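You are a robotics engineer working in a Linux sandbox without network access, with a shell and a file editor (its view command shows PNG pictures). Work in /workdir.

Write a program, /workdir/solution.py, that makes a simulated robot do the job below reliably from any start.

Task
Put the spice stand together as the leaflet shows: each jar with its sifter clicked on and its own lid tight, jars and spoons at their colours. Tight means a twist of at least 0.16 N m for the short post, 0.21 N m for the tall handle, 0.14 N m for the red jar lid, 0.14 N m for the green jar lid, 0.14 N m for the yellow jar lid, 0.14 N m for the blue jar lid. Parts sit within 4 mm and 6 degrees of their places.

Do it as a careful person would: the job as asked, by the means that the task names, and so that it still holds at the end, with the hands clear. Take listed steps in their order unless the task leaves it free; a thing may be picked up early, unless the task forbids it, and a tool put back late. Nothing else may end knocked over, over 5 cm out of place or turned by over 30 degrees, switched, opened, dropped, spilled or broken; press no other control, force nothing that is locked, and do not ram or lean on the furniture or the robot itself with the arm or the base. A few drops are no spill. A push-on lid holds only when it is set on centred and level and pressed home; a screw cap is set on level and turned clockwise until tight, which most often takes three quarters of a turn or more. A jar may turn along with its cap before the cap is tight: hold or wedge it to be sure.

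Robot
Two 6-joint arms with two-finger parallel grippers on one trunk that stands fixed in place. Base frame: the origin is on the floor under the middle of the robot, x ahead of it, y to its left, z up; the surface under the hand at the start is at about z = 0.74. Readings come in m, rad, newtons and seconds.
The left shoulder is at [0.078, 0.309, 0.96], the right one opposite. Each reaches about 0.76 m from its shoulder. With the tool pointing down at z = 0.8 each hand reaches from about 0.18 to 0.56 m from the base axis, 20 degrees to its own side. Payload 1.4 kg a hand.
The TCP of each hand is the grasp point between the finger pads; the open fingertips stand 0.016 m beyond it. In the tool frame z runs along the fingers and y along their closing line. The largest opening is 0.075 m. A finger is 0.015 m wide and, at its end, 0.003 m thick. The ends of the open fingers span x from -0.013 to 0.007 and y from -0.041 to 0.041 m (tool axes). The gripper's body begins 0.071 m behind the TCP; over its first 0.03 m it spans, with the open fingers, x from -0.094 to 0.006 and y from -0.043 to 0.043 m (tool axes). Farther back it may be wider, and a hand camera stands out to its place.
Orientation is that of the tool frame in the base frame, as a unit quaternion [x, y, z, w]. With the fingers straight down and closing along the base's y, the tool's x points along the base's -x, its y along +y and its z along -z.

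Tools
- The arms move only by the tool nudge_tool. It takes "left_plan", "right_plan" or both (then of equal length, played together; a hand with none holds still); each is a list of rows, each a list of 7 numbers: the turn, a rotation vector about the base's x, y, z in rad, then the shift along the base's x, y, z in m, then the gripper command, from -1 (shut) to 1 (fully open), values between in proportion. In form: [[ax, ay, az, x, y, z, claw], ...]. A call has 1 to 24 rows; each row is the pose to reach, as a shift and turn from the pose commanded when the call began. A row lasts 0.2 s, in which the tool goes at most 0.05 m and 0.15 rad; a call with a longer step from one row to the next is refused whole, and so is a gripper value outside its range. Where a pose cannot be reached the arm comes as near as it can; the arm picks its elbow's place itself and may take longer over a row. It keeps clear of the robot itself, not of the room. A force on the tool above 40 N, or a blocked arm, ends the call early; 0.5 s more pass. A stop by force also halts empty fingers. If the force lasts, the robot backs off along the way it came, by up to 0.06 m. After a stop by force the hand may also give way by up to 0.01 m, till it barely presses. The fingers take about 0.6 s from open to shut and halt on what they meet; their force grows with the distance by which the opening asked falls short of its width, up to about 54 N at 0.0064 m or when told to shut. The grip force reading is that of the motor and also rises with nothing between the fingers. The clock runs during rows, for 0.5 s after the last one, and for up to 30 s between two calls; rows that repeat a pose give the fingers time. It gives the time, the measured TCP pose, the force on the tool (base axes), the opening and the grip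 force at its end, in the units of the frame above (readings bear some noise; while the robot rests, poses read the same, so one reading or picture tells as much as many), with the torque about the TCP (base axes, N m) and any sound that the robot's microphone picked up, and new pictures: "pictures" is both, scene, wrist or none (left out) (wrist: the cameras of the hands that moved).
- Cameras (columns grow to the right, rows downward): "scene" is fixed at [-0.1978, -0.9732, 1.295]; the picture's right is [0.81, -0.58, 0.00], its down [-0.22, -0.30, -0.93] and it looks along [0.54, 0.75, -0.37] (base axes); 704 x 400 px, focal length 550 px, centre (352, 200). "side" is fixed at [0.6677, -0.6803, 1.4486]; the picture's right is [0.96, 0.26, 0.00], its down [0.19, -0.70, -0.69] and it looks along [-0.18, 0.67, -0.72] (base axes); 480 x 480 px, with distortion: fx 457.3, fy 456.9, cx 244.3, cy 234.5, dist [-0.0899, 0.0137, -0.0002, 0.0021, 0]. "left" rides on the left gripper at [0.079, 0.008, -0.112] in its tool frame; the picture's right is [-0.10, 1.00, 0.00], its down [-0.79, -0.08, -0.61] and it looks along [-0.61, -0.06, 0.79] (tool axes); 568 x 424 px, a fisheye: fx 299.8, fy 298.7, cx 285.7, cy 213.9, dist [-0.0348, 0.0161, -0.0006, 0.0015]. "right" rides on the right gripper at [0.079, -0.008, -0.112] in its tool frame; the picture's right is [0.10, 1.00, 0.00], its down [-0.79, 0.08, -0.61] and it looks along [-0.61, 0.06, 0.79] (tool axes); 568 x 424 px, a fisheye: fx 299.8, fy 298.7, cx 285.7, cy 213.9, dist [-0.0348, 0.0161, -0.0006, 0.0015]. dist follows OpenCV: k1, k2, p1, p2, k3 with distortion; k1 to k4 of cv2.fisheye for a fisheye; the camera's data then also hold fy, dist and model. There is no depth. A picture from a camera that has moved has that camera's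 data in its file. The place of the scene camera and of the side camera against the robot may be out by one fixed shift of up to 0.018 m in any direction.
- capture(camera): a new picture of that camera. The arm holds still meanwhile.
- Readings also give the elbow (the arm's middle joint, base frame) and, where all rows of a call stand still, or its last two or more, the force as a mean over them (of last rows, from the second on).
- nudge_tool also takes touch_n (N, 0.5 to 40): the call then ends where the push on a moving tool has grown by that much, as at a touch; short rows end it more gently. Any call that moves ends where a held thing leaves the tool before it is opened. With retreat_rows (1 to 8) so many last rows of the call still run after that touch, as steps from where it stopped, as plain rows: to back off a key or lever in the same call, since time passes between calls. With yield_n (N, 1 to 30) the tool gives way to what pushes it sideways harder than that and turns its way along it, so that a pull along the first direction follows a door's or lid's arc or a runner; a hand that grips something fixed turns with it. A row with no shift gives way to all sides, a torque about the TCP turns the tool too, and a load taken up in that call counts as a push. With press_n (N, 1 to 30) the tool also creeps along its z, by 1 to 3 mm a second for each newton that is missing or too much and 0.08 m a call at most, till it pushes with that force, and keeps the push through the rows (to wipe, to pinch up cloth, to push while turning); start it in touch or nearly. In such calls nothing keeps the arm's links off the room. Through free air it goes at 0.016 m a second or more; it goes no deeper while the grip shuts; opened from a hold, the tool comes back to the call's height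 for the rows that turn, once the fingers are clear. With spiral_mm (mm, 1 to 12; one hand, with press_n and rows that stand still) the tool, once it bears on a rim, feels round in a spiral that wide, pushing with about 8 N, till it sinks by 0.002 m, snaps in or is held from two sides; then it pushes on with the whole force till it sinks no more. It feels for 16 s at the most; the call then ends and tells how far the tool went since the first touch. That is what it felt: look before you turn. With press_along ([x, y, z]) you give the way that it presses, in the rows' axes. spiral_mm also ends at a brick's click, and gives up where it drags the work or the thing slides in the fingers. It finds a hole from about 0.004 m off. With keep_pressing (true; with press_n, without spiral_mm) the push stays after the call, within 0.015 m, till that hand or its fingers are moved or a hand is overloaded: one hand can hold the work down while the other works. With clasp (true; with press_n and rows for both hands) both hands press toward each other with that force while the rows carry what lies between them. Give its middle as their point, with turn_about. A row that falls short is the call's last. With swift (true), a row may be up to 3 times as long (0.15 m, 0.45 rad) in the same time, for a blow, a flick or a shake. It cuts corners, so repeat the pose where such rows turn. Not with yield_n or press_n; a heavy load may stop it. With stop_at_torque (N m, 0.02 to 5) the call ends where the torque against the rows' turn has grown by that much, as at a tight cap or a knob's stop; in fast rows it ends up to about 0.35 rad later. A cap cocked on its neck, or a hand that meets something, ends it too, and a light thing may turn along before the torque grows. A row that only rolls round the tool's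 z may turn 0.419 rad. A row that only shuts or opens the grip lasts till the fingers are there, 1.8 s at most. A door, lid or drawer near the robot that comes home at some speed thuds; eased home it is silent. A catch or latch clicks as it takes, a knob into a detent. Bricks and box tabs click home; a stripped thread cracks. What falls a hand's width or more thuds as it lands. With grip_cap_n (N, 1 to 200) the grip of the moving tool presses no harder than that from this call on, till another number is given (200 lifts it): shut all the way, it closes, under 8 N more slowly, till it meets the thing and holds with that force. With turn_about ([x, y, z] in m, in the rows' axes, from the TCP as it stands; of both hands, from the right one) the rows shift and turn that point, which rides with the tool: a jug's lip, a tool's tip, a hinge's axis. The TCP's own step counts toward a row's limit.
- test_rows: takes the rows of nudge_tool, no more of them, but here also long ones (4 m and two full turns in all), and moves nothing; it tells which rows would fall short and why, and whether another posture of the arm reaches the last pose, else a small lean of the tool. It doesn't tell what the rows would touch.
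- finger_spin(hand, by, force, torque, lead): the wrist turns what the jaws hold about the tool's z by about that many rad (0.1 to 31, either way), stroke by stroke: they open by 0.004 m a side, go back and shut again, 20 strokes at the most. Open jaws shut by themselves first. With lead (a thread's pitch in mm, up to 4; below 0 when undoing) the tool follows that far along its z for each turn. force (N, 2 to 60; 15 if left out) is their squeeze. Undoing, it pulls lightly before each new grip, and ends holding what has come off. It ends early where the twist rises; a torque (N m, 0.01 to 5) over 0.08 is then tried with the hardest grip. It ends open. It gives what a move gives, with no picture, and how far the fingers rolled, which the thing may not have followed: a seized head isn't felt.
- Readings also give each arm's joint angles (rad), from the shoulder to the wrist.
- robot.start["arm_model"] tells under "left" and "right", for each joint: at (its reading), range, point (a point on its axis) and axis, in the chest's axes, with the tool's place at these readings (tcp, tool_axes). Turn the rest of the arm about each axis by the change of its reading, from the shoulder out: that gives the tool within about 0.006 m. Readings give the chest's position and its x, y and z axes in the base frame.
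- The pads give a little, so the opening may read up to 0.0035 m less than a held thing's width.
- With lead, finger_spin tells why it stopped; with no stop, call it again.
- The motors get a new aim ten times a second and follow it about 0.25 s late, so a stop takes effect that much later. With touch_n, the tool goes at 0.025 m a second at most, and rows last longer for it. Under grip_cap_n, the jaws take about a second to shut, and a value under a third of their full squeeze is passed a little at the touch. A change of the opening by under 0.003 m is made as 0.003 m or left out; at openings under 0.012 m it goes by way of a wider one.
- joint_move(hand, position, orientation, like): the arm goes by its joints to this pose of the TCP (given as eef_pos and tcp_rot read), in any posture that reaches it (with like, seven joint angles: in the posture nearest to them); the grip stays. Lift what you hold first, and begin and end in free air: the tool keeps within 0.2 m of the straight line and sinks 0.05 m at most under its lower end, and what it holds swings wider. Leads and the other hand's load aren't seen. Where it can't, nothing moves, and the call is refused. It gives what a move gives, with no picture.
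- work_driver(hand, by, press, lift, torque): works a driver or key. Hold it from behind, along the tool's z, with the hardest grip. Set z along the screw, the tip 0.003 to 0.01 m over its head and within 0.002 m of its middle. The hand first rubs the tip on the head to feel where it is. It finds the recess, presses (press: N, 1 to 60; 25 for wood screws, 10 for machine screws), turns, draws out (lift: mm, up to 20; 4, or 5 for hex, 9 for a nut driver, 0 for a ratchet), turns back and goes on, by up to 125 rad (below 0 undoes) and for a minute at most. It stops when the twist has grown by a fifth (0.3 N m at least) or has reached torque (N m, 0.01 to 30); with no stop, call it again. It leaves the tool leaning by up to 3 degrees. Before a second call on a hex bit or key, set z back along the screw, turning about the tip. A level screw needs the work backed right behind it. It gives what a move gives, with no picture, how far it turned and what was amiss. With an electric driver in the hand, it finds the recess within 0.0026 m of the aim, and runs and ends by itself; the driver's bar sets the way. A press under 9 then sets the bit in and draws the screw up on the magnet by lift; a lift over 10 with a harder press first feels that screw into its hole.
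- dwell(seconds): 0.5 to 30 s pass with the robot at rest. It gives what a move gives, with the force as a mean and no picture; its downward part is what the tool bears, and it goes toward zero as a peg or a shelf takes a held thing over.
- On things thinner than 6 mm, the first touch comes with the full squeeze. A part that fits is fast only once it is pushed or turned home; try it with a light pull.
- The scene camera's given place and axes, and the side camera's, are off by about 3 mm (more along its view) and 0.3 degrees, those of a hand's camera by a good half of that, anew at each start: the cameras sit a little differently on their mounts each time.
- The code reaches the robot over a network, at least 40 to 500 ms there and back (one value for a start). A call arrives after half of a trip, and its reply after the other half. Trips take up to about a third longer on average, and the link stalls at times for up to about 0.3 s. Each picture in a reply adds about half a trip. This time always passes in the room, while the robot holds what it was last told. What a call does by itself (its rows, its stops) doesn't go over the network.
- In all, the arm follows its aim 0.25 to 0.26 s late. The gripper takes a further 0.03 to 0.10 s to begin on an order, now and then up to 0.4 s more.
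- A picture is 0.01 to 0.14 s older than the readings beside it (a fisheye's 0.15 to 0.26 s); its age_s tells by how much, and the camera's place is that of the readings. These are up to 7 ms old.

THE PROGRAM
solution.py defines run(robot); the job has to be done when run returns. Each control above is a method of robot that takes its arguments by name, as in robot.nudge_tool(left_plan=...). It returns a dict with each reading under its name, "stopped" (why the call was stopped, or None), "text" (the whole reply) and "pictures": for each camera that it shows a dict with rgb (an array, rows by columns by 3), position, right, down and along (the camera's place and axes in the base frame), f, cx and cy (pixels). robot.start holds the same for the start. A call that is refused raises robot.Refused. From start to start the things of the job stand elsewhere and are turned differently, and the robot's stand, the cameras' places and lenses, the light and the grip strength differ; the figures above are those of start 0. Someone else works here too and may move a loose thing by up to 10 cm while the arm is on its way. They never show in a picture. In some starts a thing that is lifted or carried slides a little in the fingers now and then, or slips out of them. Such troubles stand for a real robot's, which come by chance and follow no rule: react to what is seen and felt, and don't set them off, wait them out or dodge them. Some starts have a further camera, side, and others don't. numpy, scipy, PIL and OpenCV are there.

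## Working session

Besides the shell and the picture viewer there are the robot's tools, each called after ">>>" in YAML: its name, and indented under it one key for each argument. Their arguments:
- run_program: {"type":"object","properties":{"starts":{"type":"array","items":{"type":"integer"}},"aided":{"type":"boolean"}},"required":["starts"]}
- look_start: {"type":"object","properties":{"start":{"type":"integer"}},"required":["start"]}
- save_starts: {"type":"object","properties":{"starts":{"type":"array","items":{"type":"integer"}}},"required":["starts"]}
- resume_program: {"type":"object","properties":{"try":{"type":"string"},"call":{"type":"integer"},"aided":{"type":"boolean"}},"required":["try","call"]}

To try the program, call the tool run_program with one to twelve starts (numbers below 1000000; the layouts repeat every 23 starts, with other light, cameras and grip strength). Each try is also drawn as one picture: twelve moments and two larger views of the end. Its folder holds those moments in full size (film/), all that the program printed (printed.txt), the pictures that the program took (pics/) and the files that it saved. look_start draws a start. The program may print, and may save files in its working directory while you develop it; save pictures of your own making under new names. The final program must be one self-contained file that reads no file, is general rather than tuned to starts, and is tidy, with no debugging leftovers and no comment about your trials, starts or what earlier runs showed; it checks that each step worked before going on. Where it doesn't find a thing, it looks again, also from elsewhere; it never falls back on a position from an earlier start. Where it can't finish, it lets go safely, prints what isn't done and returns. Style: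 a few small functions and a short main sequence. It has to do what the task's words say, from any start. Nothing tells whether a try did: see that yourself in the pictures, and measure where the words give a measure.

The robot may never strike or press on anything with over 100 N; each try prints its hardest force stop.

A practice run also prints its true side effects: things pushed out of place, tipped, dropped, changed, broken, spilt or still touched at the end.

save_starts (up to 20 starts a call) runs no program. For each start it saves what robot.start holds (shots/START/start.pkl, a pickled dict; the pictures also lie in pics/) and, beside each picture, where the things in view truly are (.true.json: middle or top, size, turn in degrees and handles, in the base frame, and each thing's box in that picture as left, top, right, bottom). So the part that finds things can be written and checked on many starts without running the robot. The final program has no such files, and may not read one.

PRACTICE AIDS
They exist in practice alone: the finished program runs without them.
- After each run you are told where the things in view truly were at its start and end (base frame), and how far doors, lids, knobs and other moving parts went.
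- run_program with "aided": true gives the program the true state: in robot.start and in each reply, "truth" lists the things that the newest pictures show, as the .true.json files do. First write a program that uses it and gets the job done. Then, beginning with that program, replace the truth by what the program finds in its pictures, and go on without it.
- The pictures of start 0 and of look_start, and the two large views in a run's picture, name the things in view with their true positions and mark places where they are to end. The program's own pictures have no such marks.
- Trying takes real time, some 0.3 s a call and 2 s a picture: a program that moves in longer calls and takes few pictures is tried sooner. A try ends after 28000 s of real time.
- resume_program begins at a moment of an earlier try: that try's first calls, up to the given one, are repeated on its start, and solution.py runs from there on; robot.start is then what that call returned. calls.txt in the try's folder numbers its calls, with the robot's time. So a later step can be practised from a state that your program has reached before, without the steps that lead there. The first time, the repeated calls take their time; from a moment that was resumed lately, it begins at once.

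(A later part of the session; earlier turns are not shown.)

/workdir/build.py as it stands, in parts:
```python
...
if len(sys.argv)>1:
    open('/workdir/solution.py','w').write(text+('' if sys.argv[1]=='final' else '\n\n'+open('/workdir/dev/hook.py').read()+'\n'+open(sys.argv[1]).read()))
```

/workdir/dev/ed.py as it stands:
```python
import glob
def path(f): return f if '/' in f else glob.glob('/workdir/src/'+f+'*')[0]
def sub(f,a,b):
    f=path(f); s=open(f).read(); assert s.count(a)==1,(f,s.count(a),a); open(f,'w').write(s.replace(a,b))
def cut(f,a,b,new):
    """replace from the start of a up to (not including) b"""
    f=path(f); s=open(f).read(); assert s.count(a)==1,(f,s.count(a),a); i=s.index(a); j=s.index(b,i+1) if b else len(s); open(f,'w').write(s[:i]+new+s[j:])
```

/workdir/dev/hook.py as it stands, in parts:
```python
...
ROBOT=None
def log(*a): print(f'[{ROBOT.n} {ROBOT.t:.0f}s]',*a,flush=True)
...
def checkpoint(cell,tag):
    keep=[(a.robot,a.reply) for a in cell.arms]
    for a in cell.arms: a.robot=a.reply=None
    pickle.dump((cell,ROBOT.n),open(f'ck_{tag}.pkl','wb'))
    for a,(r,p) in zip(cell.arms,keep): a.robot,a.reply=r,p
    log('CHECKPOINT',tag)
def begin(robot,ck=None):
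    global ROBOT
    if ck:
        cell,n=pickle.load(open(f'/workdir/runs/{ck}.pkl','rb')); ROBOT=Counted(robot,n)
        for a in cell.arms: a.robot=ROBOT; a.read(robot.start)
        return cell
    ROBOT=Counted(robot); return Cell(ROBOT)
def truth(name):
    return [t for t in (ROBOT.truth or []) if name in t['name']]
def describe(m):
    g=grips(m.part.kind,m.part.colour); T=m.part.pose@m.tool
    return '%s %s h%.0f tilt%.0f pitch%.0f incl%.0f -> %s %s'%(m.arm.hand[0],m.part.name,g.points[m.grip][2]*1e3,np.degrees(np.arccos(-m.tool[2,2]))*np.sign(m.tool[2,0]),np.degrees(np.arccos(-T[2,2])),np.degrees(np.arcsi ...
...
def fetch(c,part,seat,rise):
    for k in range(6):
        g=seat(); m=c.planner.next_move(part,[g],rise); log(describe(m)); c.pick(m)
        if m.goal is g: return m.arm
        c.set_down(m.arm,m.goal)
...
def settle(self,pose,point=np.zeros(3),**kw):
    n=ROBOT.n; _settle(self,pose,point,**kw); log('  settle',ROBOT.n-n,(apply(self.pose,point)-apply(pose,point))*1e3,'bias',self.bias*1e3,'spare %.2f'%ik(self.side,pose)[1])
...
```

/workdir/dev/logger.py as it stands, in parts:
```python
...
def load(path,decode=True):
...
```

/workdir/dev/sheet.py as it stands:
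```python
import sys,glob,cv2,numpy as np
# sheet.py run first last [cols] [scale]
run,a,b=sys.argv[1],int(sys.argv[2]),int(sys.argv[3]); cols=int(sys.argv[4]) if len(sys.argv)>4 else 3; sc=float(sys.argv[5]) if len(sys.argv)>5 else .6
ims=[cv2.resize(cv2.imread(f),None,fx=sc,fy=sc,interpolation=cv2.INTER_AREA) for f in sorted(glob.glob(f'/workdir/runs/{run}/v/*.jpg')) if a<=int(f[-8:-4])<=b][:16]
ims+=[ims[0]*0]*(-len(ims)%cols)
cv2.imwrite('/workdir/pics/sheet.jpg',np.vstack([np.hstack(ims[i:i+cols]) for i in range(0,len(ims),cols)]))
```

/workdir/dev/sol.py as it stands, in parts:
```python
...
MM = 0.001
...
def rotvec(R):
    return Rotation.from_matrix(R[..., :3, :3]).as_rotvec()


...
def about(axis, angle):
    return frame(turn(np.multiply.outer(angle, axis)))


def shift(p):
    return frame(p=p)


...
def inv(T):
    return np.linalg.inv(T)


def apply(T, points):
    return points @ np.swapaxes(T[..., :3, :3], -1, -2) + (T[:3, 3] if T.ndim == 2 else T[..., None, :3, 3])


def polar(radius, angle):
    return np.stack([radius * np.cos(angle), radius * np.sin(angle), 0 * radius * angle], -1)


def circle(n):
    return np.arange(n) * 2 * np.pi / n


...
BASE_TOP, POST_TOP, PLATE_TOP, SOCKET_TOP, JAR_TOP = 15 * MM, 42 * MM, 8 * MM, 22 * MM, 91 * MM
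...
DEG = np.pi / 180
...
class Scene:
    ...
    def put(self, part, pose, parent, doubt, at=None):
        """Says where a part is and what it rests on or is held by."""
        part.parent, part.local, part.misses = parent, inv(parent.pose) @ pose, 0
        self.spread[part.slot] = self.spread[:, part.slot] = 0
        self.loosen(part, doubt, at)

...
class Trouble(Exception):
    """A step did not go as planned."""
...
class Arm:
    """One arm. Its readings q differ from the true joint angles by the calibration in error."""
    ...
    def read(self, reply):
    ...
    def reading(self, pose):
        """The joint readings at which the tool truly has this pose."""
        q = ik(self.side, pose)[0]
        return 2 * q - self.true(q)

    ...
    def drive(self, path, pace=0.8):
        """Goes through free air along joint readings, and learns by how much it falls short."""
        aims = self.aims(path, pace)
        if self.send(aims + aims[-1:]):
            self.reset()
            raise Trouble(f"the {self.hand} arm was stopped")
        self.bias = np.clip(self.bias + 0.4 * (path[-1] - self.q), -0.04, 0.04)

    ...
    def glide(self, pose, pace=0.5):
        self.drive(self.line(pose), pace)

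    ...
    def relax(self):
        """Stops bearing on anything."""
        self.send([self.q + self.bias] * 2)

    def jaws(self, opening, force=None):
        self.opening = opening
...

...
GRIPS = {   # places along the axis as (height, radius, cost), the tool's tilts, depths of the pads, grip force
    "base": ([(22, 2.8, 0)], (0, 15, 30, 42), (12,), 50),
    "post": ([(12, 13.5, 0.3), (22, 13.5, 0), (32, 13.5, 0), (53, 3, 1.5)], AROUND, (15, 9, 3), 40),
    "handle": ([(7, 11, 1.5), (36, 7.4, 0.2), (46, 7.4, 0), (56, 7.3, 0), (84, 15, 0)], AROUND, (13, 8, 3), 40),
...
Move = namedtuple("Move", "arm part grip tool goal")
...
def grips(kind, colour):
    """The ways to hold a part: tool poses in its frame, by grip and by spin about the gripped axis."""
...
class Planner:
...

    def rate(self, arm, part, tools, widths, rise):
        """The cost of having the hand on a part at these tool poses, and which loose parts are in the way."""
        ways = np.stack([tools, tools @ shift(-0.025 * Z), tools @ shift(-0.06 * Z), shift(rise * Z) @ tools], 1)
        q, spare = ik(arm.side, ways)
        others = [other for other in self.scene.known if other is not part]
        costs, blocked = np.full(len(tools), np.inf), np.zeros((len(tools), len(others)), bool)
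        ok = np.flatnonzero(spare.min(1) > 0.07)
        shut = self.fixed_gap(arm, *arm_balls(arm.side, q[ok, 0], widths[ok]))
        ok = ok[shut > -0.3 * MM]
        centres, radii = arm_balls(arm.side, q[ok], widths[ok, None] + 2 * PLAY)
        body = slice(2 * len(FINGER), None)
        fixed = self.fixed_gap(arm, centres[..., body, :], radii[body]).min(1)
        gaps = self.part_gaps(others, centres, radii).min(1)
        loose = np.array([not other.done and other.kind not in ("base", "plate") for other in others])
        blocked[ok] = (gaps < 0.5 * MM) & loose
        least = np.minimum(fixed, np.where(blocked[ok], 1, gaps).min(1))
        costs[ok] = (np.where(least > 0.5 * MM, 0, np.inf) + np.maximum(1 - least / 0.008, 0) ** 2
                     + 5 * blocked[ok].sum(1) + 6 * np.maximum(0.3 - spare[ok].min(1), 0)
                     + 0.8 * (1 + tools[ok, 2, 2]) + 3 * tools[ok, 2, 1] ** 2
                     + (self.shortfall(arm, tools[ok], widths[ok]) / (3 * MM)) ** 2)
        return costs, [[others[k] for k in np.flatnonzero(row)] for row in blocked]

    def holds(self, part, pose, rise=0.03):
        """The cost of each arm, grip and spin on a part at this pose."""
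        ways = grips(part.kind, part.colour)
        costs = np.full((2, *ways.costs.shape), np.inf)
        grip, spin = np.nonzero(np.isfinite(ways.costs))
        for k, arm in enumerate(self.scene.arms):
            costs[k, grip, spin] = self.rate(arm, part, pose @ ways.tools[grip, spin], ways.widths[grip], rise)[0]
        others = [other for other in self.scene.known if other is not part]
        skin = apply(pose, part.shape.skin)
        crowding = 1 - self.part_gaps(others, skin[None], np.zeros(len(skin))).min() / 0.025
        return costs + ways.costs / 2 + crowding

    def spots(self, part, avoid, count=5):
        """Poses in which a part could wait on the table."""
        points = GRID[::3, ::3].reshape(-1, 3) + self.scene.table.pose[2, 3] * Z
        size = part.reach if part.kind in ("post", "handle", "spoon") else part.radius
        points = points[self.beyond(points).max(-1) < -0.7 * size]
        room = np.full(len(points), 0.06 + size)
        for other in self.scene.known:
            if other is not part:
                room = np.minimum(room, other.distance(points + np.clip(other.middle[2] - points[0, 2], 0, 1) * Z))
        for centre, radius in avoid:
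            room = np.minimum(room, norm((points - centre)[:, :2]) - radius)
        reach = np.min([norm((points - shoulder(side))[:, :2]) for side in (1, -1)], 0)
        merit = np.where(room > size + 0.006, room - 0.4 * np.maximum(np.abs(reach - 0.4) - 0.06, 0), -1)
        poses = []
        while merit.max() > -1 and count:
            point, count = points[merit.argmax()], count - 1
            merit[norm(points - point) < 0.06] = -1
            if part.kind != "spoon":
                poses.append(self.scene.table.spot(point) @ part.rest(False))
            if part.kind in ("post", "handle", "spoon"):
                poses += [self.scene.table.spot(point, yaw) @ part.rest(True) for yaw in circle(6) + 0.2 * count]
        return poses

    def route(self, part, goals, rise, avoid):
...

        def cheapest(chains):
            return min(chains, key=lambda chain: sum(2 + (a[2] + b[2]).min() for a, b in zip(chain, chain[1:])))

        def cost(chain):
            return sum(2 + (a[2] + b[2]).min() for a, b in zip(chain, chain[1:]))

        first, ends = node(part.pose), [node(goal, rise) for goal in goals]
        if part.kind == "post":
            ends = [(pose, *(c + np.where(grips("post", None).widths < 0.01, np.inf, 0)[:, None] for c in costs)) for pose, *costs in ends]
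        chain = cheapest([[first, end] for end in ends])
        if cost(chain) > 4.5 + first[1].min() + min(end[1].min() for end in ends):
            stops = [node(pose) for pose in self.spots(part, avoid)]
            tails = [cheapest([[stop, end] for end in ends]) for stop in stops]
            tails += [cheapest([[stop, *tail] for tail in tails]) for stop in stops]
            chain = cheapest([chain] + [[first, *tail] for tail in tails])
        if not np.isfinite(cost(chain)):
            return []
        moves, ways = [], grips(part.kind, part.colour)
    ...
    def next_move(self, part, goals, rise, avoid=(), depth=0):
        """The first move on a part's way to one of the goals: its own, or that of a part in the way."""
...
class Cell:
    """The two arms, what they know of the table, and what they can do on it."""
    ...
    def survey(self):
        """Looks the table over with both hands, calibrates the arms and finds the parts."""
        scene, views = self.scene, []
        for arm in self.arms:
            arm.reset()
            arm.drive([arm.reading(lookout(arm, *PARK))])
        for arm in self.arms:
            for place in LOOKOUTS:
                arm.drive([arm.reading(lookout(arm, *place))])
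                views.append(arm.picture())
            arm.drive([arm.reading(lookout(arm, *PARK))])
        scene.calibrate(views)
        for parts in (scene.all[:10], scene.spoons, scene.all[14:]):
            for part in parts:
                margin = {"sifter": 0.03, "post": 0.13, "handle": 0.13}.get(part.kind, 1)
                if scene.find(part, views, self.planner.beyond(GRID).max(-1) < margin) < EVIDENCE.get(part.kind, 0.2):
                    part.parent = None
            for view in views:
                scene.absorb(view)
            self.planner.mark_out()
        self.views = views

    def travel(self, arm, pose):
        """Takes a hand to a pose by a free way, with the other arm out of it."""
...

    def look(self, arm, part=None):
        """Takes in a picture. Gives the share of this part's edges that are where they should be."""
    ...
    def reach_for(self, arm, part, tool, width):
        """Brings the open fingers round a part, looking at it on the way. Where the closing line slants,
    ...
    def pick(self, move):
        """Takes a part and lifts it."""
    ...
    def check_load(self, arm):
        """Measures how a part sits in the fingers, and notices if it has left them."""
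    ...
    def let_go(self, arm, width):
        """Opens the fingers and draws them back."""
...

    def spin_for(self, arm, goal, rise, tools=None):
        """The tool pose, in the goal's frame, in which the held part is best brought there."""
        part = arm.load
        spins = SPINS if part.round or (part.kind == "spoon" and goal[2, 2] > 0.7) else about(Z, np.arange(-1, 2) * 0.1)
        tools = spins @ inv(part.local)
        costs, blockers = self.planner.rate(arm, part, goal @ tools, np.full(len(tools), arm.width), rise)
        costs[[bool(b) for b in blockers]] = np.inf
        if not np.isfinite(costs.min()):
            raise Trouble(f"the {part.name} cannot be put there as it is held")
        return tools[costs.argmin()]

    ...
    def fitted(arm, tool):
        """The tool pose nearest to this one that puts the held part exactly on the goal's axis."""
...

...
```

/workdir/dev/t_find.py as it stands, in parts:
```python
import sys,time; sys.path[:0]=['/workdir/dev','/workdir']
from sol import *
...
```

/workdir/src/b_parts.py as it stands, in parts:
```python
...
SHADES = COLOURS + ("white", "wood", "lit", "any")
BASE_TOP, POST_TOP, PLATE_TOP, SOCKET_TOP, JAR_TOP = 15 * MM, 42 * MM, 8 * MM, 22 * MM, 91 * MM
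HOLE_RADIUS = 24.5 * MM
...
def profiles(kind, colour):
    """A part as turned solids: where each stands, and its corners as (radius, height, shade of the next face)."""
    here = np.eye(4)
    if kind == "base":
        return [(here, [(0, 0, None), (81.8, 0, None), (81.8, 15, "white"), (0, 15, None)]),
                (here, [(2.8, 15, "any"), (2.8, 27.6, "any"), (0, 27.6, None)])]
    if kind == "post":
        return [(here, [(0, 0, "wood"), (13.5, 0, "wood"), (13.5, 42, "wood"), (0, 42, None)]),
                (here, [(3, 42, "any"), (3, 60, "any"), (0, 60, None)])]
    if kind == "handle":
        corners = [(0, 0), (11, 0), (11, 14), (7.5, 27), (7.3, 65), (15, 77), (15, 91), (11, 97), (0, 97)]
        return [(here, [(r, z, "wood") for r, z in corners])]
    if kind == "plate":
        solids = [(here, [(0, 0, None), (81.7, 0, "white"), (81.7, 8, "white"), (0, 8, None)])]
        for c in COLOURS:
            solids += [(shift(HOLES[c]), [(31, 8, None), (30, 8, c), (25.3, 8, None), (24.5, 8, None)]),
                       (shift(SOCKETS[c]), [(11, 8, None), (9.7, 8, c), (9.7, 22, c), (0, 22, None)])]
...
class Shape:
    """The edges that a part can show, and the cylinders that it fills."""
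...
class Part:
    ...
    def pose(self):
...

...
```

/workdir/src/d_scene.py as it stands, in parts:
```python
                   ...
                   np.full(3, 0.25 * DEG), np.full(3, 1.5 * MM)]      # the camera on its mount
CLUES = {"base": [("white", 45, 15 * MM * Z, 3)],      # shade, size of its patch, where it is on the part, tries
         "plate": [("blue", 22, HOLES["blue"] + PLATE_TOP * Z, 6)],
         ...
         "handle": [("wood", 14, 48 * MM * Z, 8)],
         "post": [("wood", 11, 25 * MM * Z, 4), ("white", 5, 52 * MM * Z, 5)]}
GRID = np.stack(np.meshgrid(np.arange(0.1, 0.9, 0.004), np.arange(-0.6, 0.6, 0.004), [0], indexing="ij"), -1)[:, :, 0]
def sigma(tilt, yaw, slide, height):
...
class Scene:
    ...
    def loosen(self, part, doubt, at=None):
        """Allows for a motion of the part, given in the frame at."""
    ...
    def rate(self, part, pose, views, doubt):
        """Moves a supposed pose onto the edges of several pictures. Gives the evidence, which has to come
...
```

View /workdir/pics/sheet.jpg

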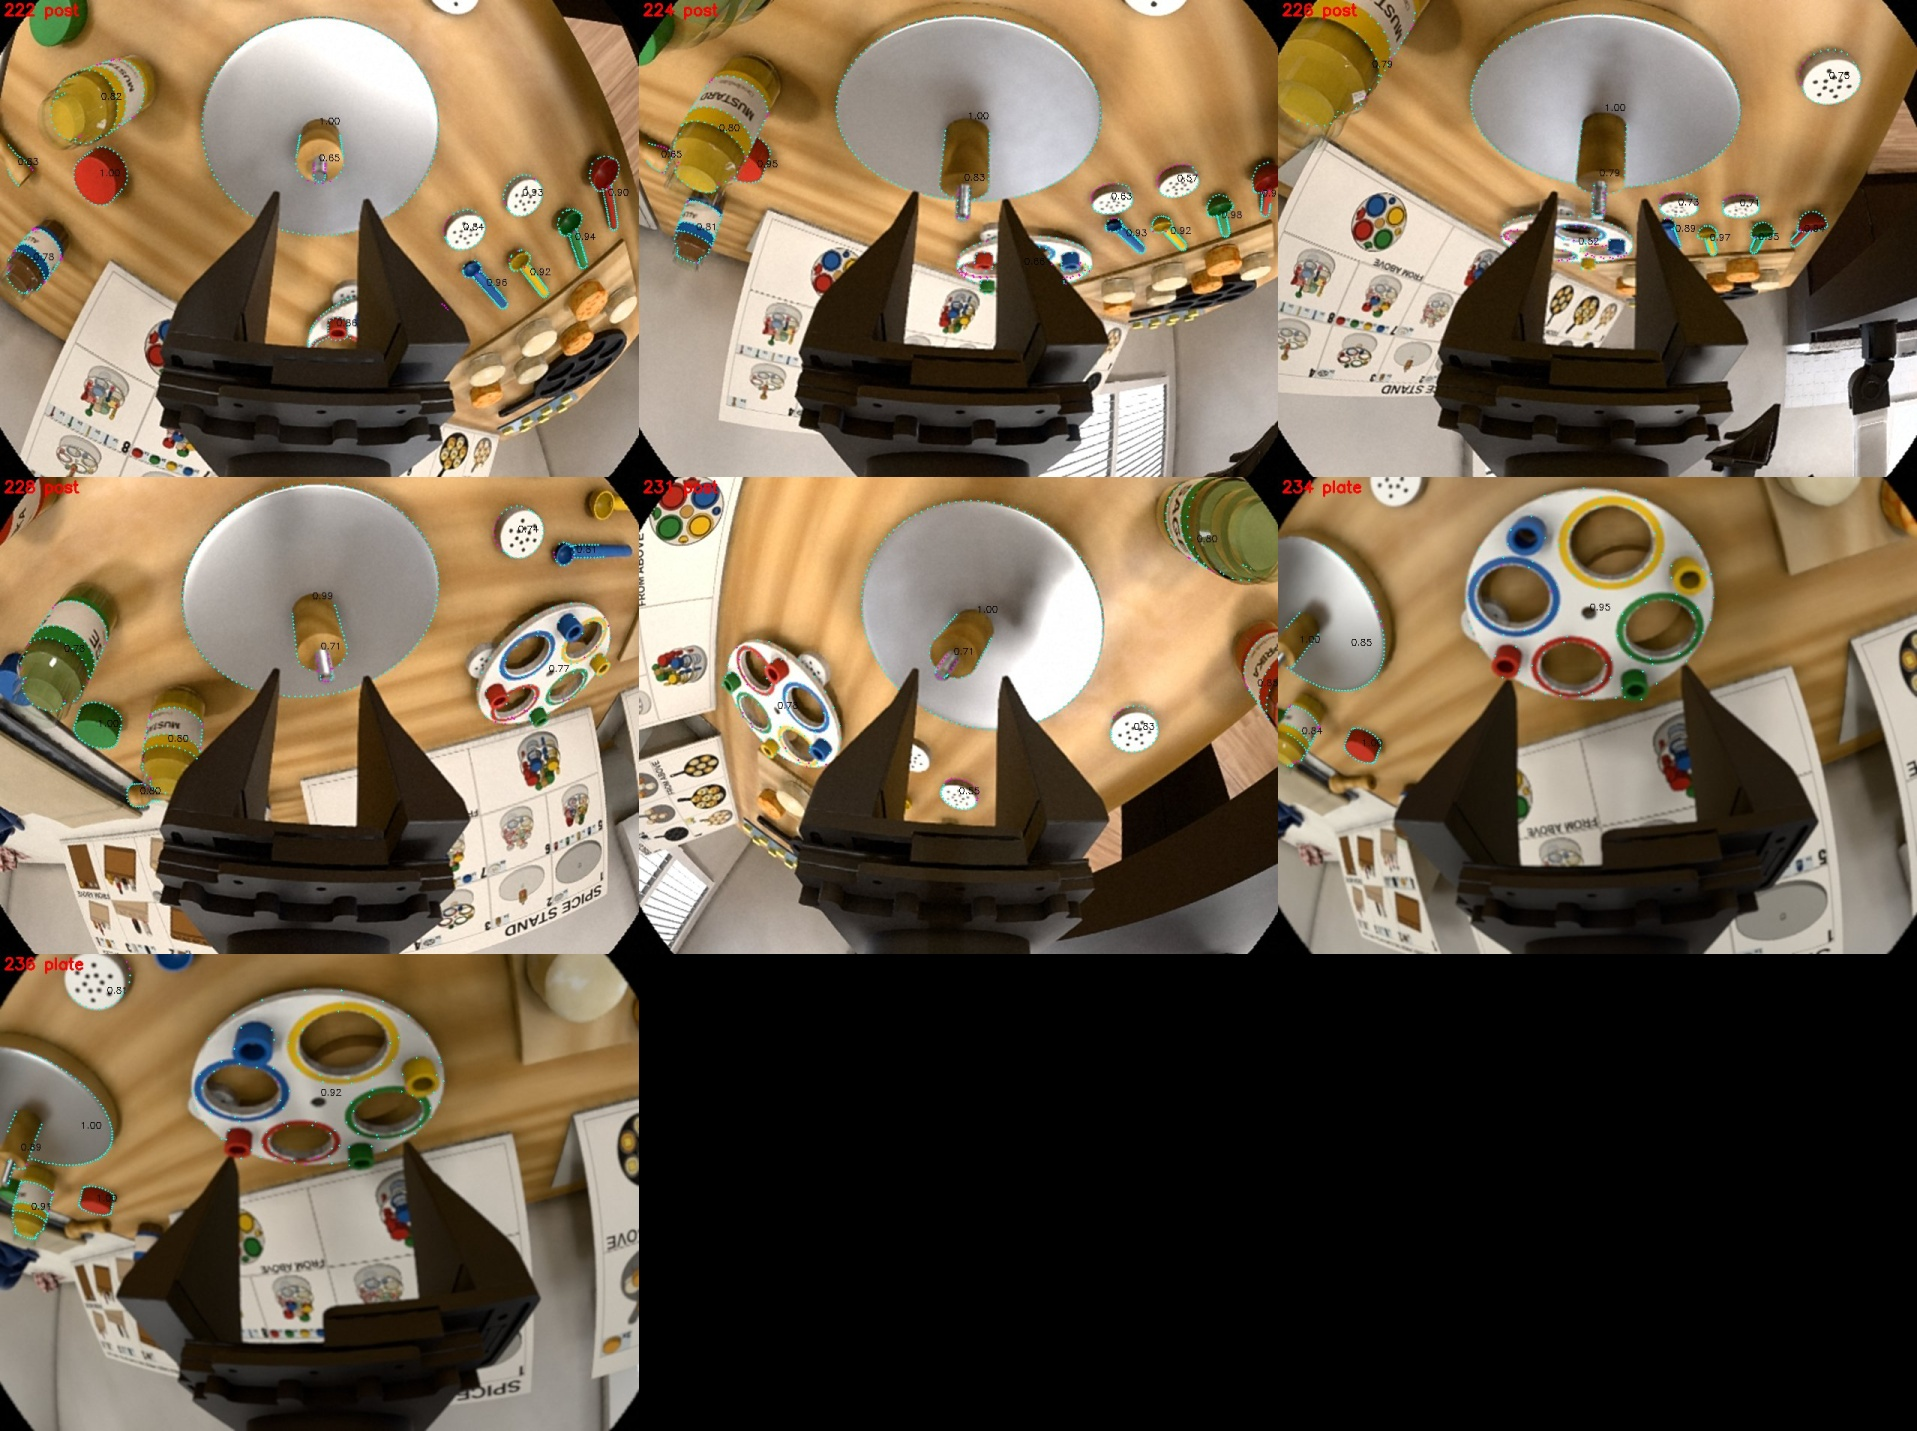

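```bash
cd /workdir && python3 - <<'E' && python3 build.py && echo ok
import sys; sys.path.insert(0,'dev')
from ed import *
sub('b_','15 * MM, 42 * MM, 8 * MM','16 * MM, 40 * MM, 8 * MM')
sub('b_','''(81.8, 15, "white"), (0, 15, None)''','''(81.8, 16, "white"), (0, 16, None)''')
sub('b_','''[(2.8, 15, "any"), (2.8, 27.6, "any"), (0, 27.6, None)]''','''[(3.9, 16, "any"), (3.9, 28, "any"), (0, 28, None)]''')
sub('b_','''(13.5, 42, "wood"), (0, 42, None)''','''(13.4, 40, "wood"), (0, 40, None)''')
sub('b_','''(0, 0, "wood"), (13.5, 0, "wood")''','''(0, 0, "wood"), (13.4, 0, "wood")''')
sub('b_','''[(3, 42, "any"), (3, 60, "any"), (0, 60, None)]''','''[(3.9, 40, "any"), (3.9, 60, "any"), (0, 60, None)]''')
sub('d_','("white", 45, 15 * MM * Z, 3)','("white", 45, BASE_TOP * Z, 3)')
sub('d_','("white", 5, 52 * MM * Z, 5)','("white", 5, 50 * MM * Z, 5)')
sub('f_','[(22, 2.8, 0)]','[(23, 3.9, 0)]')
sub('f_','[(12, 13.5, 0.3), (22, 13.5, 0), (32, 13.5, 0), (53, 3, 1.5)]','[(12, 13.5, 0.3), (21, 13.5, 0), (30, 13.5, 0), (51, 3.9, 1.5)]')
cut('f_','''        if part.kind == "post":
            ends =''','''        chain = cheapest([[first, end]''','')
sub('f_','def rate(self, arm, part, tools, widths, rise):','def rate(self, arm, part, tools, widths, rise, clearing=5):')
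sub('f_','+ 5 * blocked[ok].sum(1)','+ np.where(blocked[ok], clearing, 0).sum(1)')
sub('f_','def holds(self, part, pose, rise=0.03):','def holds(self, part, pose, rise=0.03, clearing=5):')
sub('f_','''            costs[k, grip, spin] = self.rate(arm, part, pose @ ways.tools[grip, spin], ways.widths[grip], rise)[0]''','''            tools = pose @ ways.tools[grip, spin]
            costs[k, grip, spin] = self.rate(arm, part, tools, ways.widths[grip], rise, clearing)[0]''')
sub('f_','''    def spots(self''','''    def stroke(self, part):
        """The hold that best turns a seated part, and the clockwise angle that it can turn at a time."""
        ways = grips(part.kind, part.colour)
        costs = self.holds(part, part.pose, 0.005, np.inf) + 3 * (1 + ways.tools[..., 2, 2])
        costs[:, ways.widths < ways.widths.max()] = np.inf
        steps = np.arange(16)
        worst = np.maximum.accumulate([np.roll(costs, step, 2) for step in steps])
        total = worst[2:] + 20 / steps[2:, None, None, None]
        if not np.isfinite(total.min()):
            raise Trouble(f"no hand can turn the {part.name}")
        step, arm, grip, spin = np.unravel_index(total.argmin(), total.shape)
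        return Move(self.scene.arms[arm], part, grip, ways.tools[grip, spin], None), steps[2:][step] * 15 * DEG

    def spots(self''')
sub('g_','''        costs, blockers = self.planner.rate(arm, part, goal @ tools, np.full(len(tools), arm.width), rise)
        costs[[bool(b) for b in blockers]] = np.inf
''','''        costs = self.planner.rate(arm, part, goal @ tools, np.full(len(tools), arm.width), rise, np.inf)[0]
''')
sub('g_','def spin_for(self, arm, goal, rise, tools=None):','def spin_for(self, arm, goal, rise):')
sub('g_','        self.views = views\n','')
open('src/h_job.py','w').write('''

# ---------------------------------------------------------------- joining the parts

Fit = namedtuple("Fit", "mouth rest push")     # heights over its seat where a part enters and first rests; push in N
FITS = {"post": Fit(12 * MM, 5 * MM, 4), "plate": Fit(20 * MM, 0, 1), "handle": Fit(12 * MM, 5 * MM, 4),
        "jar": Fit(48 * MM, 0, 2), "sifter": Fit(7 * MM, 2 * MM, 3), "lid": Fit(18 * MM, 3 * MM, 4),
        "spoon": Fit(62 * MM, 0, 1)}
Thread = namedtuple("Thread", "tight turns grip press")
THREADS = {"post": Thread(0.16, 4, 50, 3), "handle": Thread(0.21, 4, 50, 3), "lid": Thread(0.14, 1, 50, 20)}
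PROBES = np.vstack([np.zeros((2, 3)), polar(1.6 * MM, circle(5)), polar(3 * MM, circle(7))])


class Fitter(Cell):
    """Sets parts into their seats, screws them tight and clicks them home."""

    def insert(self, arm, holder, seat):
        """Lowers the held part into its seat on the holder, trying all round where it bears on the rim."""
        part, scene = arm.load, self.scene
        mouth, rest, push = FITS[part.kind]
        tool = self.spin_for(arm, holder.pose @ seat, mouth + 0.015)

        def over(height, aside=0):
            return holder.pose @ seat @ shift(height * Z + aside) @ self.fitted(arm, tool)

        def height():
            return (inv(holder.pose @ seat) @ part.pose)[2, 3]

        self.travel(arm, over(mouth + 0.015))
        self.check_load(arm)
        depth = min(8 * MM, mouth - rest + MM)
        for aside in PROBES:
            arm.glide(over(mouth + 5 * MM, aside), 0.3)
            self.check_load(arm)
            arm.settle(over(mouth + 3 * MM, aside), part.local[:3, 3])
            arm.push([over(h, aside) for h in np.linspace(mouth + MM, mouth - depth, 6)], -min(push, 2) * Z)
            if height() < mouth - 0.6 * depth:
                break
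        else:
            raise Trouble(f"the {part.name} does not enter its seat")
        arm.push([over(h, aside / 2) for h in np.linspace(height(), rest - MM, 3 + int(mouth / 0.004))], -push * Z)
        arm.relax()
        scene.put(part, holder.pose @ seat @ shift(rest * Z), holder, sigma(1, 3, 0.6, 2))
        self.let_go(arm, arm.width)
        return self.look(arm, part)

    def screw(self, part):
        """Turns a part clockwise, stroke by stroke, till it is tight."""
        tight, turns, grip, press = THREADS[part.kind]
        (arm, _, hold, tool, _), span = self.planner.stroke(part)
        width = grips(part.kind, part.colour).widths[hold]
        self.reach_for(arm, part, tool, width)
        opening, angles = arm.opening, np.linspace(0, -span, int(span / (5 * DEG)) + 1)
        for _ in range(int((turns + 1) * 2 * np.pi / span) + 2):
            path = part.pose @ about(Z, angles) @ tool
            arm.settle(path[0], within=1.3 * MM)
            arm.jaws(0, grip)
            stopped = arm.push(path, -press * Z, stop_at_torque=tight + 0.06)
            if stopped:
                return arm
            arm.relax()
            arm.jaws(opening)
            arm.drive([arm.reading(T) for T in path[::-2]])
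        raise Trouble(f"the {part.name} does not get tight")
''')
sub('dev/hook.py','return Cell(ROBOT)','return Fitter(ROBOT)')
sub('dev/hook.py','''        for a in cell.arms: a.robot=ROBOT; a.read(robot.start)
''','''        for a in cell.arms: a.robot=ROBOT; a.read(robot.start)
        cell.__class__=Fitter
        for p in cell.scene.all: p.shape=Shape(p.kind,p.colour)
''')
E
cat >> dev/hook.py <<'E'
_push=Arm.push
def push(self,poses,force,*a,**kw):
    why=_push(self,poses,force,*a,**kw); T=poses[-1]; pt=self.load.local[:3,3] if self.load else np.zeros(3)
    log('  push',force.round(0),'off',(apply(self.pose,pt)-apply(T,pt))*1e3,'rot',np.degrees(rotvec(self.pose@inv(T))),'F',self.reply[self.hand+'_force'],'M',self.reply[self.hand+'_moment']); return why
Arm.push=push
def brief(*names):
    return ' '.join('%s %s z%s yaw %s tilt %s;'%(t['name'],t['centre'][:2],t['foot_top_z'],t['yaw'],t['tilt']) for n in names for t in truth(n))
E
cat > solution.py <<'E'
import sys; sys.path.insert(0,'/workdir/dev')
from hook import *
import hook
def run(robot):
    c=begin(robot,'020_start22/ck_post'); sc=c.scene
    sc.loosen(sc.base,sigma(0,0,.5,1)); sc.loosen(sc.table,sigma(0,0,0,1),sc.table.pose); sc.put(sc.post,sc.base.pose@shift(BASE_TOP*Z),sc.base,sigma(.05,0,.1,.1))
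    goals=[sc.post.pose@shift(POST_TOP*Z)@about(Z,a) for a in circle(4)+np.pi/4-np.arctan2(*sc.post.pose[1::-1,0])]
    m=c.planner.next_move(sc.plate,goals,.035); log(describe(m)); c.pick(m); log(brief('plate'))
    checkpoint(c,'plate_up')
    log(c.insert(m.arm,sc.post,inv(sc.post.pose)@m.goal),brief('plate','base')); sc.plate.done=True
    checkpoint(c,'plate')
    arm=fetch(c,sc.handle,lambda:sc.post.pose@shift(.048*Z),.027)
    log(c.insert(arm,sc.post,shift(.048*Z)),brief('handle'))
    checkpoint(c,'handle_on')
    c.screw(sc.handle); log(brief('handle','plate','base'))
E
cat /tmp/a.txt
```

```text
ok
0 mean [-3.3 -1.  -0.4] scale 1.0035 rot -0.13 res mm 0.4 table 0.7391 missing []
2 mean [14.  12.6  0.2] scale 1.0005 rot 1.56 res mm 0.5 table 0.74 missing []
3 mean [ 7.  -6.2 -0.2] scale 1.0052 rot -0.66 res mm 0.4 table 0.7395 missing []
4 mean [6.7 8.7 0.2] scale 1.0051 rot 0.94 res mm 0.4 table 0.7398 missing []
5 mean [12.2  6.4  0.7] scale 1.0036 rot 1.00 res mm 0.4 table 0.7404 missing []
11 mean [ 2.9 -3.7 -0.2] scale 1.0029 rot -0.26 res mm 0.5 table 0.7396 missing ['yellow spoon']
12 mean [5.5 5.3 1.1] scale 1.0028 rot 0.76 res mm 0.4 table 0.7408 missing []
14 mean [-1.2  5.9 -1.1] scale 1.0030 rot 0.93 res mm 0.5 table 0.7385 missing []
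16 mean [-10.4 -10.9   0.1] scale 1.0045 rot -1.89 res mm 0.5 table 0.7396 missing ['green spoon', 'yellow spoon', 'blue spoon']
20 mean [ 0.1 -5.5  0.4] scale 1.0021 rot -1.00 res mm 0.4 table 0.74 missing []
21 mean [ 0.1 11.3  1.8] scale 1.0030 rot 1.04 res mm 0.4 table 0.7414 missing ['yellow spoon', 'blue spoon']
22 mean [-11.7  -3.6   0.1] scale 1.0045 rot -0.36 res mm 0.5 table 0.7394 missing ['sifter']
```

>>> resume_program:
  try: "020_start22"
  call: 231
  aided: true

```text
start 22: the program ran to its end; ended at 850 s after 133 calls; force stops 0; side effects: sc handle is still touched; picture: runs/021_start22/film.png
truly, at the start (base frame, m): spice stand base middle [0.375, -0.095, 0.754], turned -93.0 degrees; holder plate middle [0.507, 0.104, 0.763], turned -90.0 degrees; paprika spice jar middle [0.212, -0.213, 0.785], turned -95.0 degrees; red measuring spoon middle [0.217, 0.148, 0.746], turned 176.0 degrees; sage spice jar middle [0.311, -0.237, 0.785], turned 127.0 degrees; green measuring spoon middle [0.274, 0.172, 0.746], turned 176.0 degrees; mustard spice jar middle [0.427, -0.233, 0.785], turned -91.0 degrees; yellow measuring spoon middle [0.338, 0.17, 0.745], turned 180.0 degrees; allspice spice jar middle [0.627, -0.26, 0.785], turned 142.0 degrees; blue measuring spoon middle [0.381, 0.137, 0.745], turned 177.0 degrees; short post middle [0.236, 0.044, 0.753], turned -91.0 degrees; tall handle middle [0.551, -0.352, 0.753], turned -21.0 degrees; white sifter middle [0.236, -0.101, 0.744], turned -105.0 degrees; red jar lid middle [0.511, -0.224, 0.75], turned 113.0 degrees; white sifter middle [0.297, 0.07, 0.744], turned 21.0 degrees; green jar lid middle [0.408, -0.321, 0.75], turned 84.0 degrees
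truly, at the end (base frame, m): spice stand base middle [0.375, -0.095, 0.754], turned -93.0 degrees; holder plate middle [0.375, -0.095, 0.807], turned -131.0 degrees; paprika spice jar middle [0.212, -0.213, 0.785], turned -95.0 degrees; red measuring spoon middle [0.217, 0.148, 0.746], turned 176.0 degrees; sage spice jar middle [0.311, -0.237, 0.785], turned 127.0 degrees; green measuring spoon middle [0.274, 0.172, 0.746], turned 176.0 degrees; mustard spice jar middle [0.427, -0.233, 0.785], turned -91.0 degrees; yellow measuring spoon middle [0.338, 0.17, 0.745], turned 180.0 degrees; allspice spice jar middle [0.627, -0.26, 0.785], turned 142.0 degrees; blue measuring spoon middle [0.381, 0.137, 0.745], turned 177.0 degrees; short post middle [0.375, -0.095, 0.786], turned 166.0 degrees; tall handle middle [0.375, -0.095, 0.853], turned 80.0 degrees; white sifter middle [0.236, -0.101, 0.744], turned -105.0 degrees; red jar lid middle [0.511, -0.224, 0.75], turned 113.0 degrees; white sifter middle [0.297, 0.07, 0.744], turned 21.0 degrees; green jar lid middle [0.408, -0.321, 0.75], turned 84.0 degrees
.2deg low:
[285 634s]   look handle 0.83 moved [-0.  -0.1 -0. ] 0.1deg low:
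[286 636s]   settle 1 [ 0.  -0.  -0.1] bias [ 0.2 -1.4 -1.7 -1.  -1.6 -1.3] spare 0.53
[287 637s]   settle 1 [-0.5  0.2  0.2] bias [ 0.5 -1.3 -1.3 -2.   0.1 -0.2] spare 0.53
[290 647s]   push [-0. -0. -3.] off [-1.2  0.2 -1.2] rot [0.1 0.5 0.2] F [-3.6, -2.8, 1.6] M [0.15, -0.08, 0.05]
[295 659s]   settle 1 [-0.9  0.6 -0.1] bias [-0.7 -1.8 -0.4 -2.1 -0.3  0.3] spare 0.53
[298 669s]   push [-0. -0. -3.] off [-1.6  1.  -2.2] rot [ 0.5  0.8 -0.1] F [-2.9, -2.9, 0.5] M [0.4, -0.29, 0.08]
[303 681s]   settle 1 [ 0.   0.4 -0.5] bias [-1.9 -1.9 -1.3  0.4 -2.5  0.1] spare 0.53
[306 692s]   push [-0. -0. -3.] off [-1.3  0.3 -1.8] rot [ 0.4  0.7 -0.1] F [-5.7, -3.7, 0.9] M [0.29, -0.31, 0.05]
[311 704s]   settle 1 [-0.9  0.3  0. ] bias [-1.8  1.1 -4.2  2.1 -2.6 -1.2] spare 0.53
[314 714s]   push [-0. -0. -3.] off [-1.3  0.3 -1.2] rot [ 0.4  0.7 -0.1] F [-5.2, -5.4, 1.4] M [0.35, -0.28, 0.1]
[319 727s]   settle 1 [-0.5  0.6  0.7] bias [-1.6  0.7 -4.1  3.2 -2.2 -3. ] spare 0.53
[322 737s]   push [-0. -0. -3.] off [-1.   0.3 -0.6] rot [0.4 0.7 0.1] F [-3.7, -3.4, 2.0] M [0.24, -0.15, 0.1]
[327 749s]   settle 1 [ 0.   0.6 -0.9] bias [-2.1 -2.1 -2.7  3.2 -3.1 -3.3] spare 0.53
[330 760s]   push [-0. -0. -3.] off [-1.3 -0.1 -2.6] rot [0.4 0.7 0.1] F [-4.0, -3.9, 0.4] M [0.28, -0.21, 0.09]
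[335 772s]   settle 1 [ 0.   0.2 -0.4] bias [-1.6 -1.4 -3.6  4.6 -2.5 -3.3] spare 0.53
[338 782s]   push [-0. -0. -3.] off [-1.5  0.6 -0.8] rot [0.5 1.  0.1] F [-3.7, -2.9, 1.6] M [0.35, -0.17, 0.06]
[344 795s]   settle 2 [-0.5 -0.  -0.8] bias [-1.5 -2.7 -0.8  2.9 -3.4 -3.3] spare 0.53
[347 805s]   push [-0. -0. -3.] off [-1.6  0.7 -2.2] rot [0.7 0.9 0.2] F [-2.7, -2.0, 2.2] M [0.32, -0.14, 0.07]
[353 819s]   settle 2 [-1.  -0.3  0. ] bias [-1.4 -2.  -3.8  1.9 -3.3 -2.7] spare 0.53
[356 828s]   push [-0. -0. -3.] off [-1.1 -0.3 -0.9] rot [0.3 0.6 0.3] F [-3.4, -2.8, 1.0] M [0.15, -0.07, 0.09]
[361 840s]   settle 1 [0.3 0.6 0.2] bias [-2.4 -1.3 -3.4  2.8 -5.  -4.6] spare 0.53
[364 849s]   robot: stopped in row 7 (right hand): the torque grew by the amount asked; the commanded pose is now the measured one
[364 849s]   push [-0. -0. -3.] off [-0.6  0.1  0.2] rot [ 0.6  0.  49.4] F [1.5, 1.1, 1.6] M [0.04, 0.04, -0.03]
[364 849s] tall handle [0.375, -0.095] z[0.809, 0.906] yaw 91.0 tilt 0; holder plate [0.375, -0.095] z[0.796, 0.818] yaw -132.0 tilt 0; spice stand base [0.375, -0.095] z[0.74, 0.768] yaw -93.0 tilt 0;
```

```bash
cd /workdir && head -48 runs/021_start22/printed.txt | cut -c1-230; python3 dev/sheet.py 021_start22 200 300 4 0.55
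```

```text
[231 530s] l plate h16 tilt-0 pitch0 incl0 -> up [0.36, -0.1]
[234 540s]   look plate 0.95 moved [-0.4  0.3 -0.6] 0.0deg low:
[236 543s]   look plate 0.94 moved [-0.2  0.1 -0.1] 0.0deg low:
[239 547s]   settle 3 [ 0.2  0.4 -1.2] bias [-1.1 -6.7  9.  -9.2 -4.5 -0.3] spare 0.53
[242 552s]   look plate 0.97 moved [-1.2 -0.7 -0.4] 0.3deg low:
[242 552s] holder plate [0.506, 0.105] z[0.774, 0.799] yaw -89.0 tilt 1;
[242 552s] CHECKPOINT plate_up
[244 556s]   look plate 0.95 moved [-3.1  0.9 -4.4] 1.7deg low:
[246 559s]   look plate 0.94 moved [ 0.8  1.1 -0.6] 0.6deg low:
[252 567s]   settle 6 [-0.6  0.8 -1.4] bias [  1.7 -12.6   5.6 -14.2  -4.7  -0.3] spare 0.43
[253 569s]   push [-0. -0. -1.] off [-1.2  1.3 -3.1] rot [ 0.4  0.2 -0.1] F [0.5, -0.2, 0.8] M [0.12, 0.14, 0.0]
[254 572s]   push [-0. -0. -1.] off [-0.7  0.8  1.2] rot [ 0.2  0.1 -0. ] F [0.3, -0.2, 2.5] M [0.06, 0.08, 0.0]
[258 578s]   look plate 0.95 moved [-0.7 -0.2  0.9] 0.1deg low:
[258 578s] 0.9545454545454546 holder plate [0.375, -0.095] z[0.796, 0.818] yaw -132.0 tilt 0; spice stand base [0.375, -0.095] z[0.74, 0.768] yaw -93.0 tilt 0;
[258 578s] CHECKPOINT plate
[258 578s] r handle h84 tilt65 pitch22 incl0 -> up [0.36, -0.1]
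[261 588s]   look handle 0.83 moved [-0.2 -0.3 -0.2] 0.1deg low:
[263 591s]   look handle 0.75 moved [-0.1 -0.1 -0.1] 0.1deg low:
[264 592s]   settle 1 [-1.2  0.3  0.7] bias [ 0.2  1.5 -1.5  0.8 -0.6 -0.2] spare 0.42
[267 598s]   look handle 0.90 moved [ 1.  -0.1  0.3] 0.9deg low: plate 0.48
[270 607s]   look handle 0.83 moved [ 6.9 -3.1  0.7] 4.7deg low:
[272 610s]   look handle 0.95 moved [-1.  -0.7 -1.1] 0.2deg low:
[275 614s]   settle 3 [-0.3  0.2 -0.6] bias [-0.1 -2.3 -5.4  3.6  3.7 -0.8] spare 0.46
[276 616s]   push [-0. -0. -2.] off [-1.6  1.2  1.3] rot [ 0.4  0.6 -0.1] F [-0.9, 0.1, 5.2] M [-0.03, 0.18, -0.03]
[277 619s]   push [-0. -0. -4.] off [-1.1  1.5  0.5] rot [0.4 0.4 0.1] F [-0.5, -3.2, 5.6] M [0.06, 0.07, 0.0]
[281 625s]   look handle 0.85 moved [ 0.2 -0.3  0.4] 0.5deg low:
[281 625s] 0.8507462686567164 tall handle [0.375, -0.095] z[0.809, 0.906] yaw 91.0 tilt 0;
[281 625s] CHECKPOINT handle_on
[283 632s]   look handle 0.90 moved [-0.4 -0.1  0.4] 0.2deg low:
[285 634s]   look handle 0.83 moved [-0.  -0.1 -0. ] 0.1deg low:
[286 636s]   settle 1 [ 0.  -0.  -0.1] bias [ 0.2 -1.4 -1.7 -1.  -1.6 -1.3] spare 0.53
[287 637s]   settle 1 [-0.5  0.2  0.2] bias [ 0.5 -1.3 -1.3 -2.   0.1 -0.2] spare 0.53
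[290 647s]   push [-0. -0. -3.] off [-1.2  0.2 -1.2] rot [0.1 0.5 0.2] F [-3.6, -2.8, 1.6] M [0.15, -0.08, 0.05]
[295 659s]   settle 1 [-0.9  0.6 -0.1] bias [-0.7 -1.8 -0.4 -2.1 -0.3  0.3] spare 0.53
[298 669s]   push [-0. -0. -3.] off [-1.6  1.  -2.2] rot [ 0.5  0.8 -0.1] F [-2.9, -2.9, 0.5] M [0.4, -0.29, 0.08]
[303 681s]   settle 1 [ 0.   0.4 -0.5] bias [-1.9 -1.9 -1.3  0.4 -2.5  0.1] spare 0.53
[306 692s]   push [-0. -0. -3.] off [-1.3  0.3 -1.8] rot [ 0.4  0.7 -0.1] F [-5.7, -3.7, 0.9] M [0.29, -0.31, 0.05]
[311 704s]   settle 1 [-0.9  0.3  0. ] bias [-1.8  1.1 -4.2  2.1 -2.6 -1.2] spare 0.53
[314 714s]   push [-0. -0. -3.] off [-1.3  0.3 -1.2] rot [ 0.4  0.7 -0.1] F [-5.2, -5.4, 1.4] M [0.35, -0.28, 0.1]
[319 727s]   settle 1 [-0.5  0.6  0.7] bias [-1.6  0.7 -4.1  3.2 -2.2 -3. ] spare 0.53
[322 737s]   push [-0. -0. -3.] off [-1.   0.3 -0.6] rot [0.4 0.7 0.1] F [-3.7, -3.4, 2.0] M [0.24, -0.15, 0.1]
[327 749s]   settle 1 [ 0.   0.6 -0.9] bias [-2.1 -2.1 -2.7  3.2 -3.1 -3.3] spare 0.53
[330 760s]   push [-0. -0. -3.] off [-1.3 -0.1 -2.6] rot [0.4 0.7 0.1] F [-4.0, -3.9, 0.4] M [0.28, -0.21, 0.09]
[335 772s]   settle 1 [ 0.   0.2 -0.4] bias [-1.6 -1.4 -3.6  4.6 -2.5 -3.3] spare 0.53
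[338 782s]   push [-0. -0. -3.] off [-1.5  0.6 -0.8] rot [0.5 1.  0.1] F [-3.7, -2.9, 1.6] M [0.35, -0.17, 0.06]
[344 795s]   settle 2 [-0.5 -0.  -0.8] bias [-1.5 -2.7 -0.8  2.9 -3.4 -3.3] spare 0.53
[347 805s]   push [-0. -0. -3.] off [-1.6  0.7 -2.2] rot [0.7 0.9 0.2] F [-2.7, -2.0, 2.2] M [0.32, -0.14, 0.07]
[353 819s]   settle 2 [-1.  -0.3  0. ] bias [-1.4 -2.  -3.8  1.9 -3.3 -2.7] spare 0.53
```

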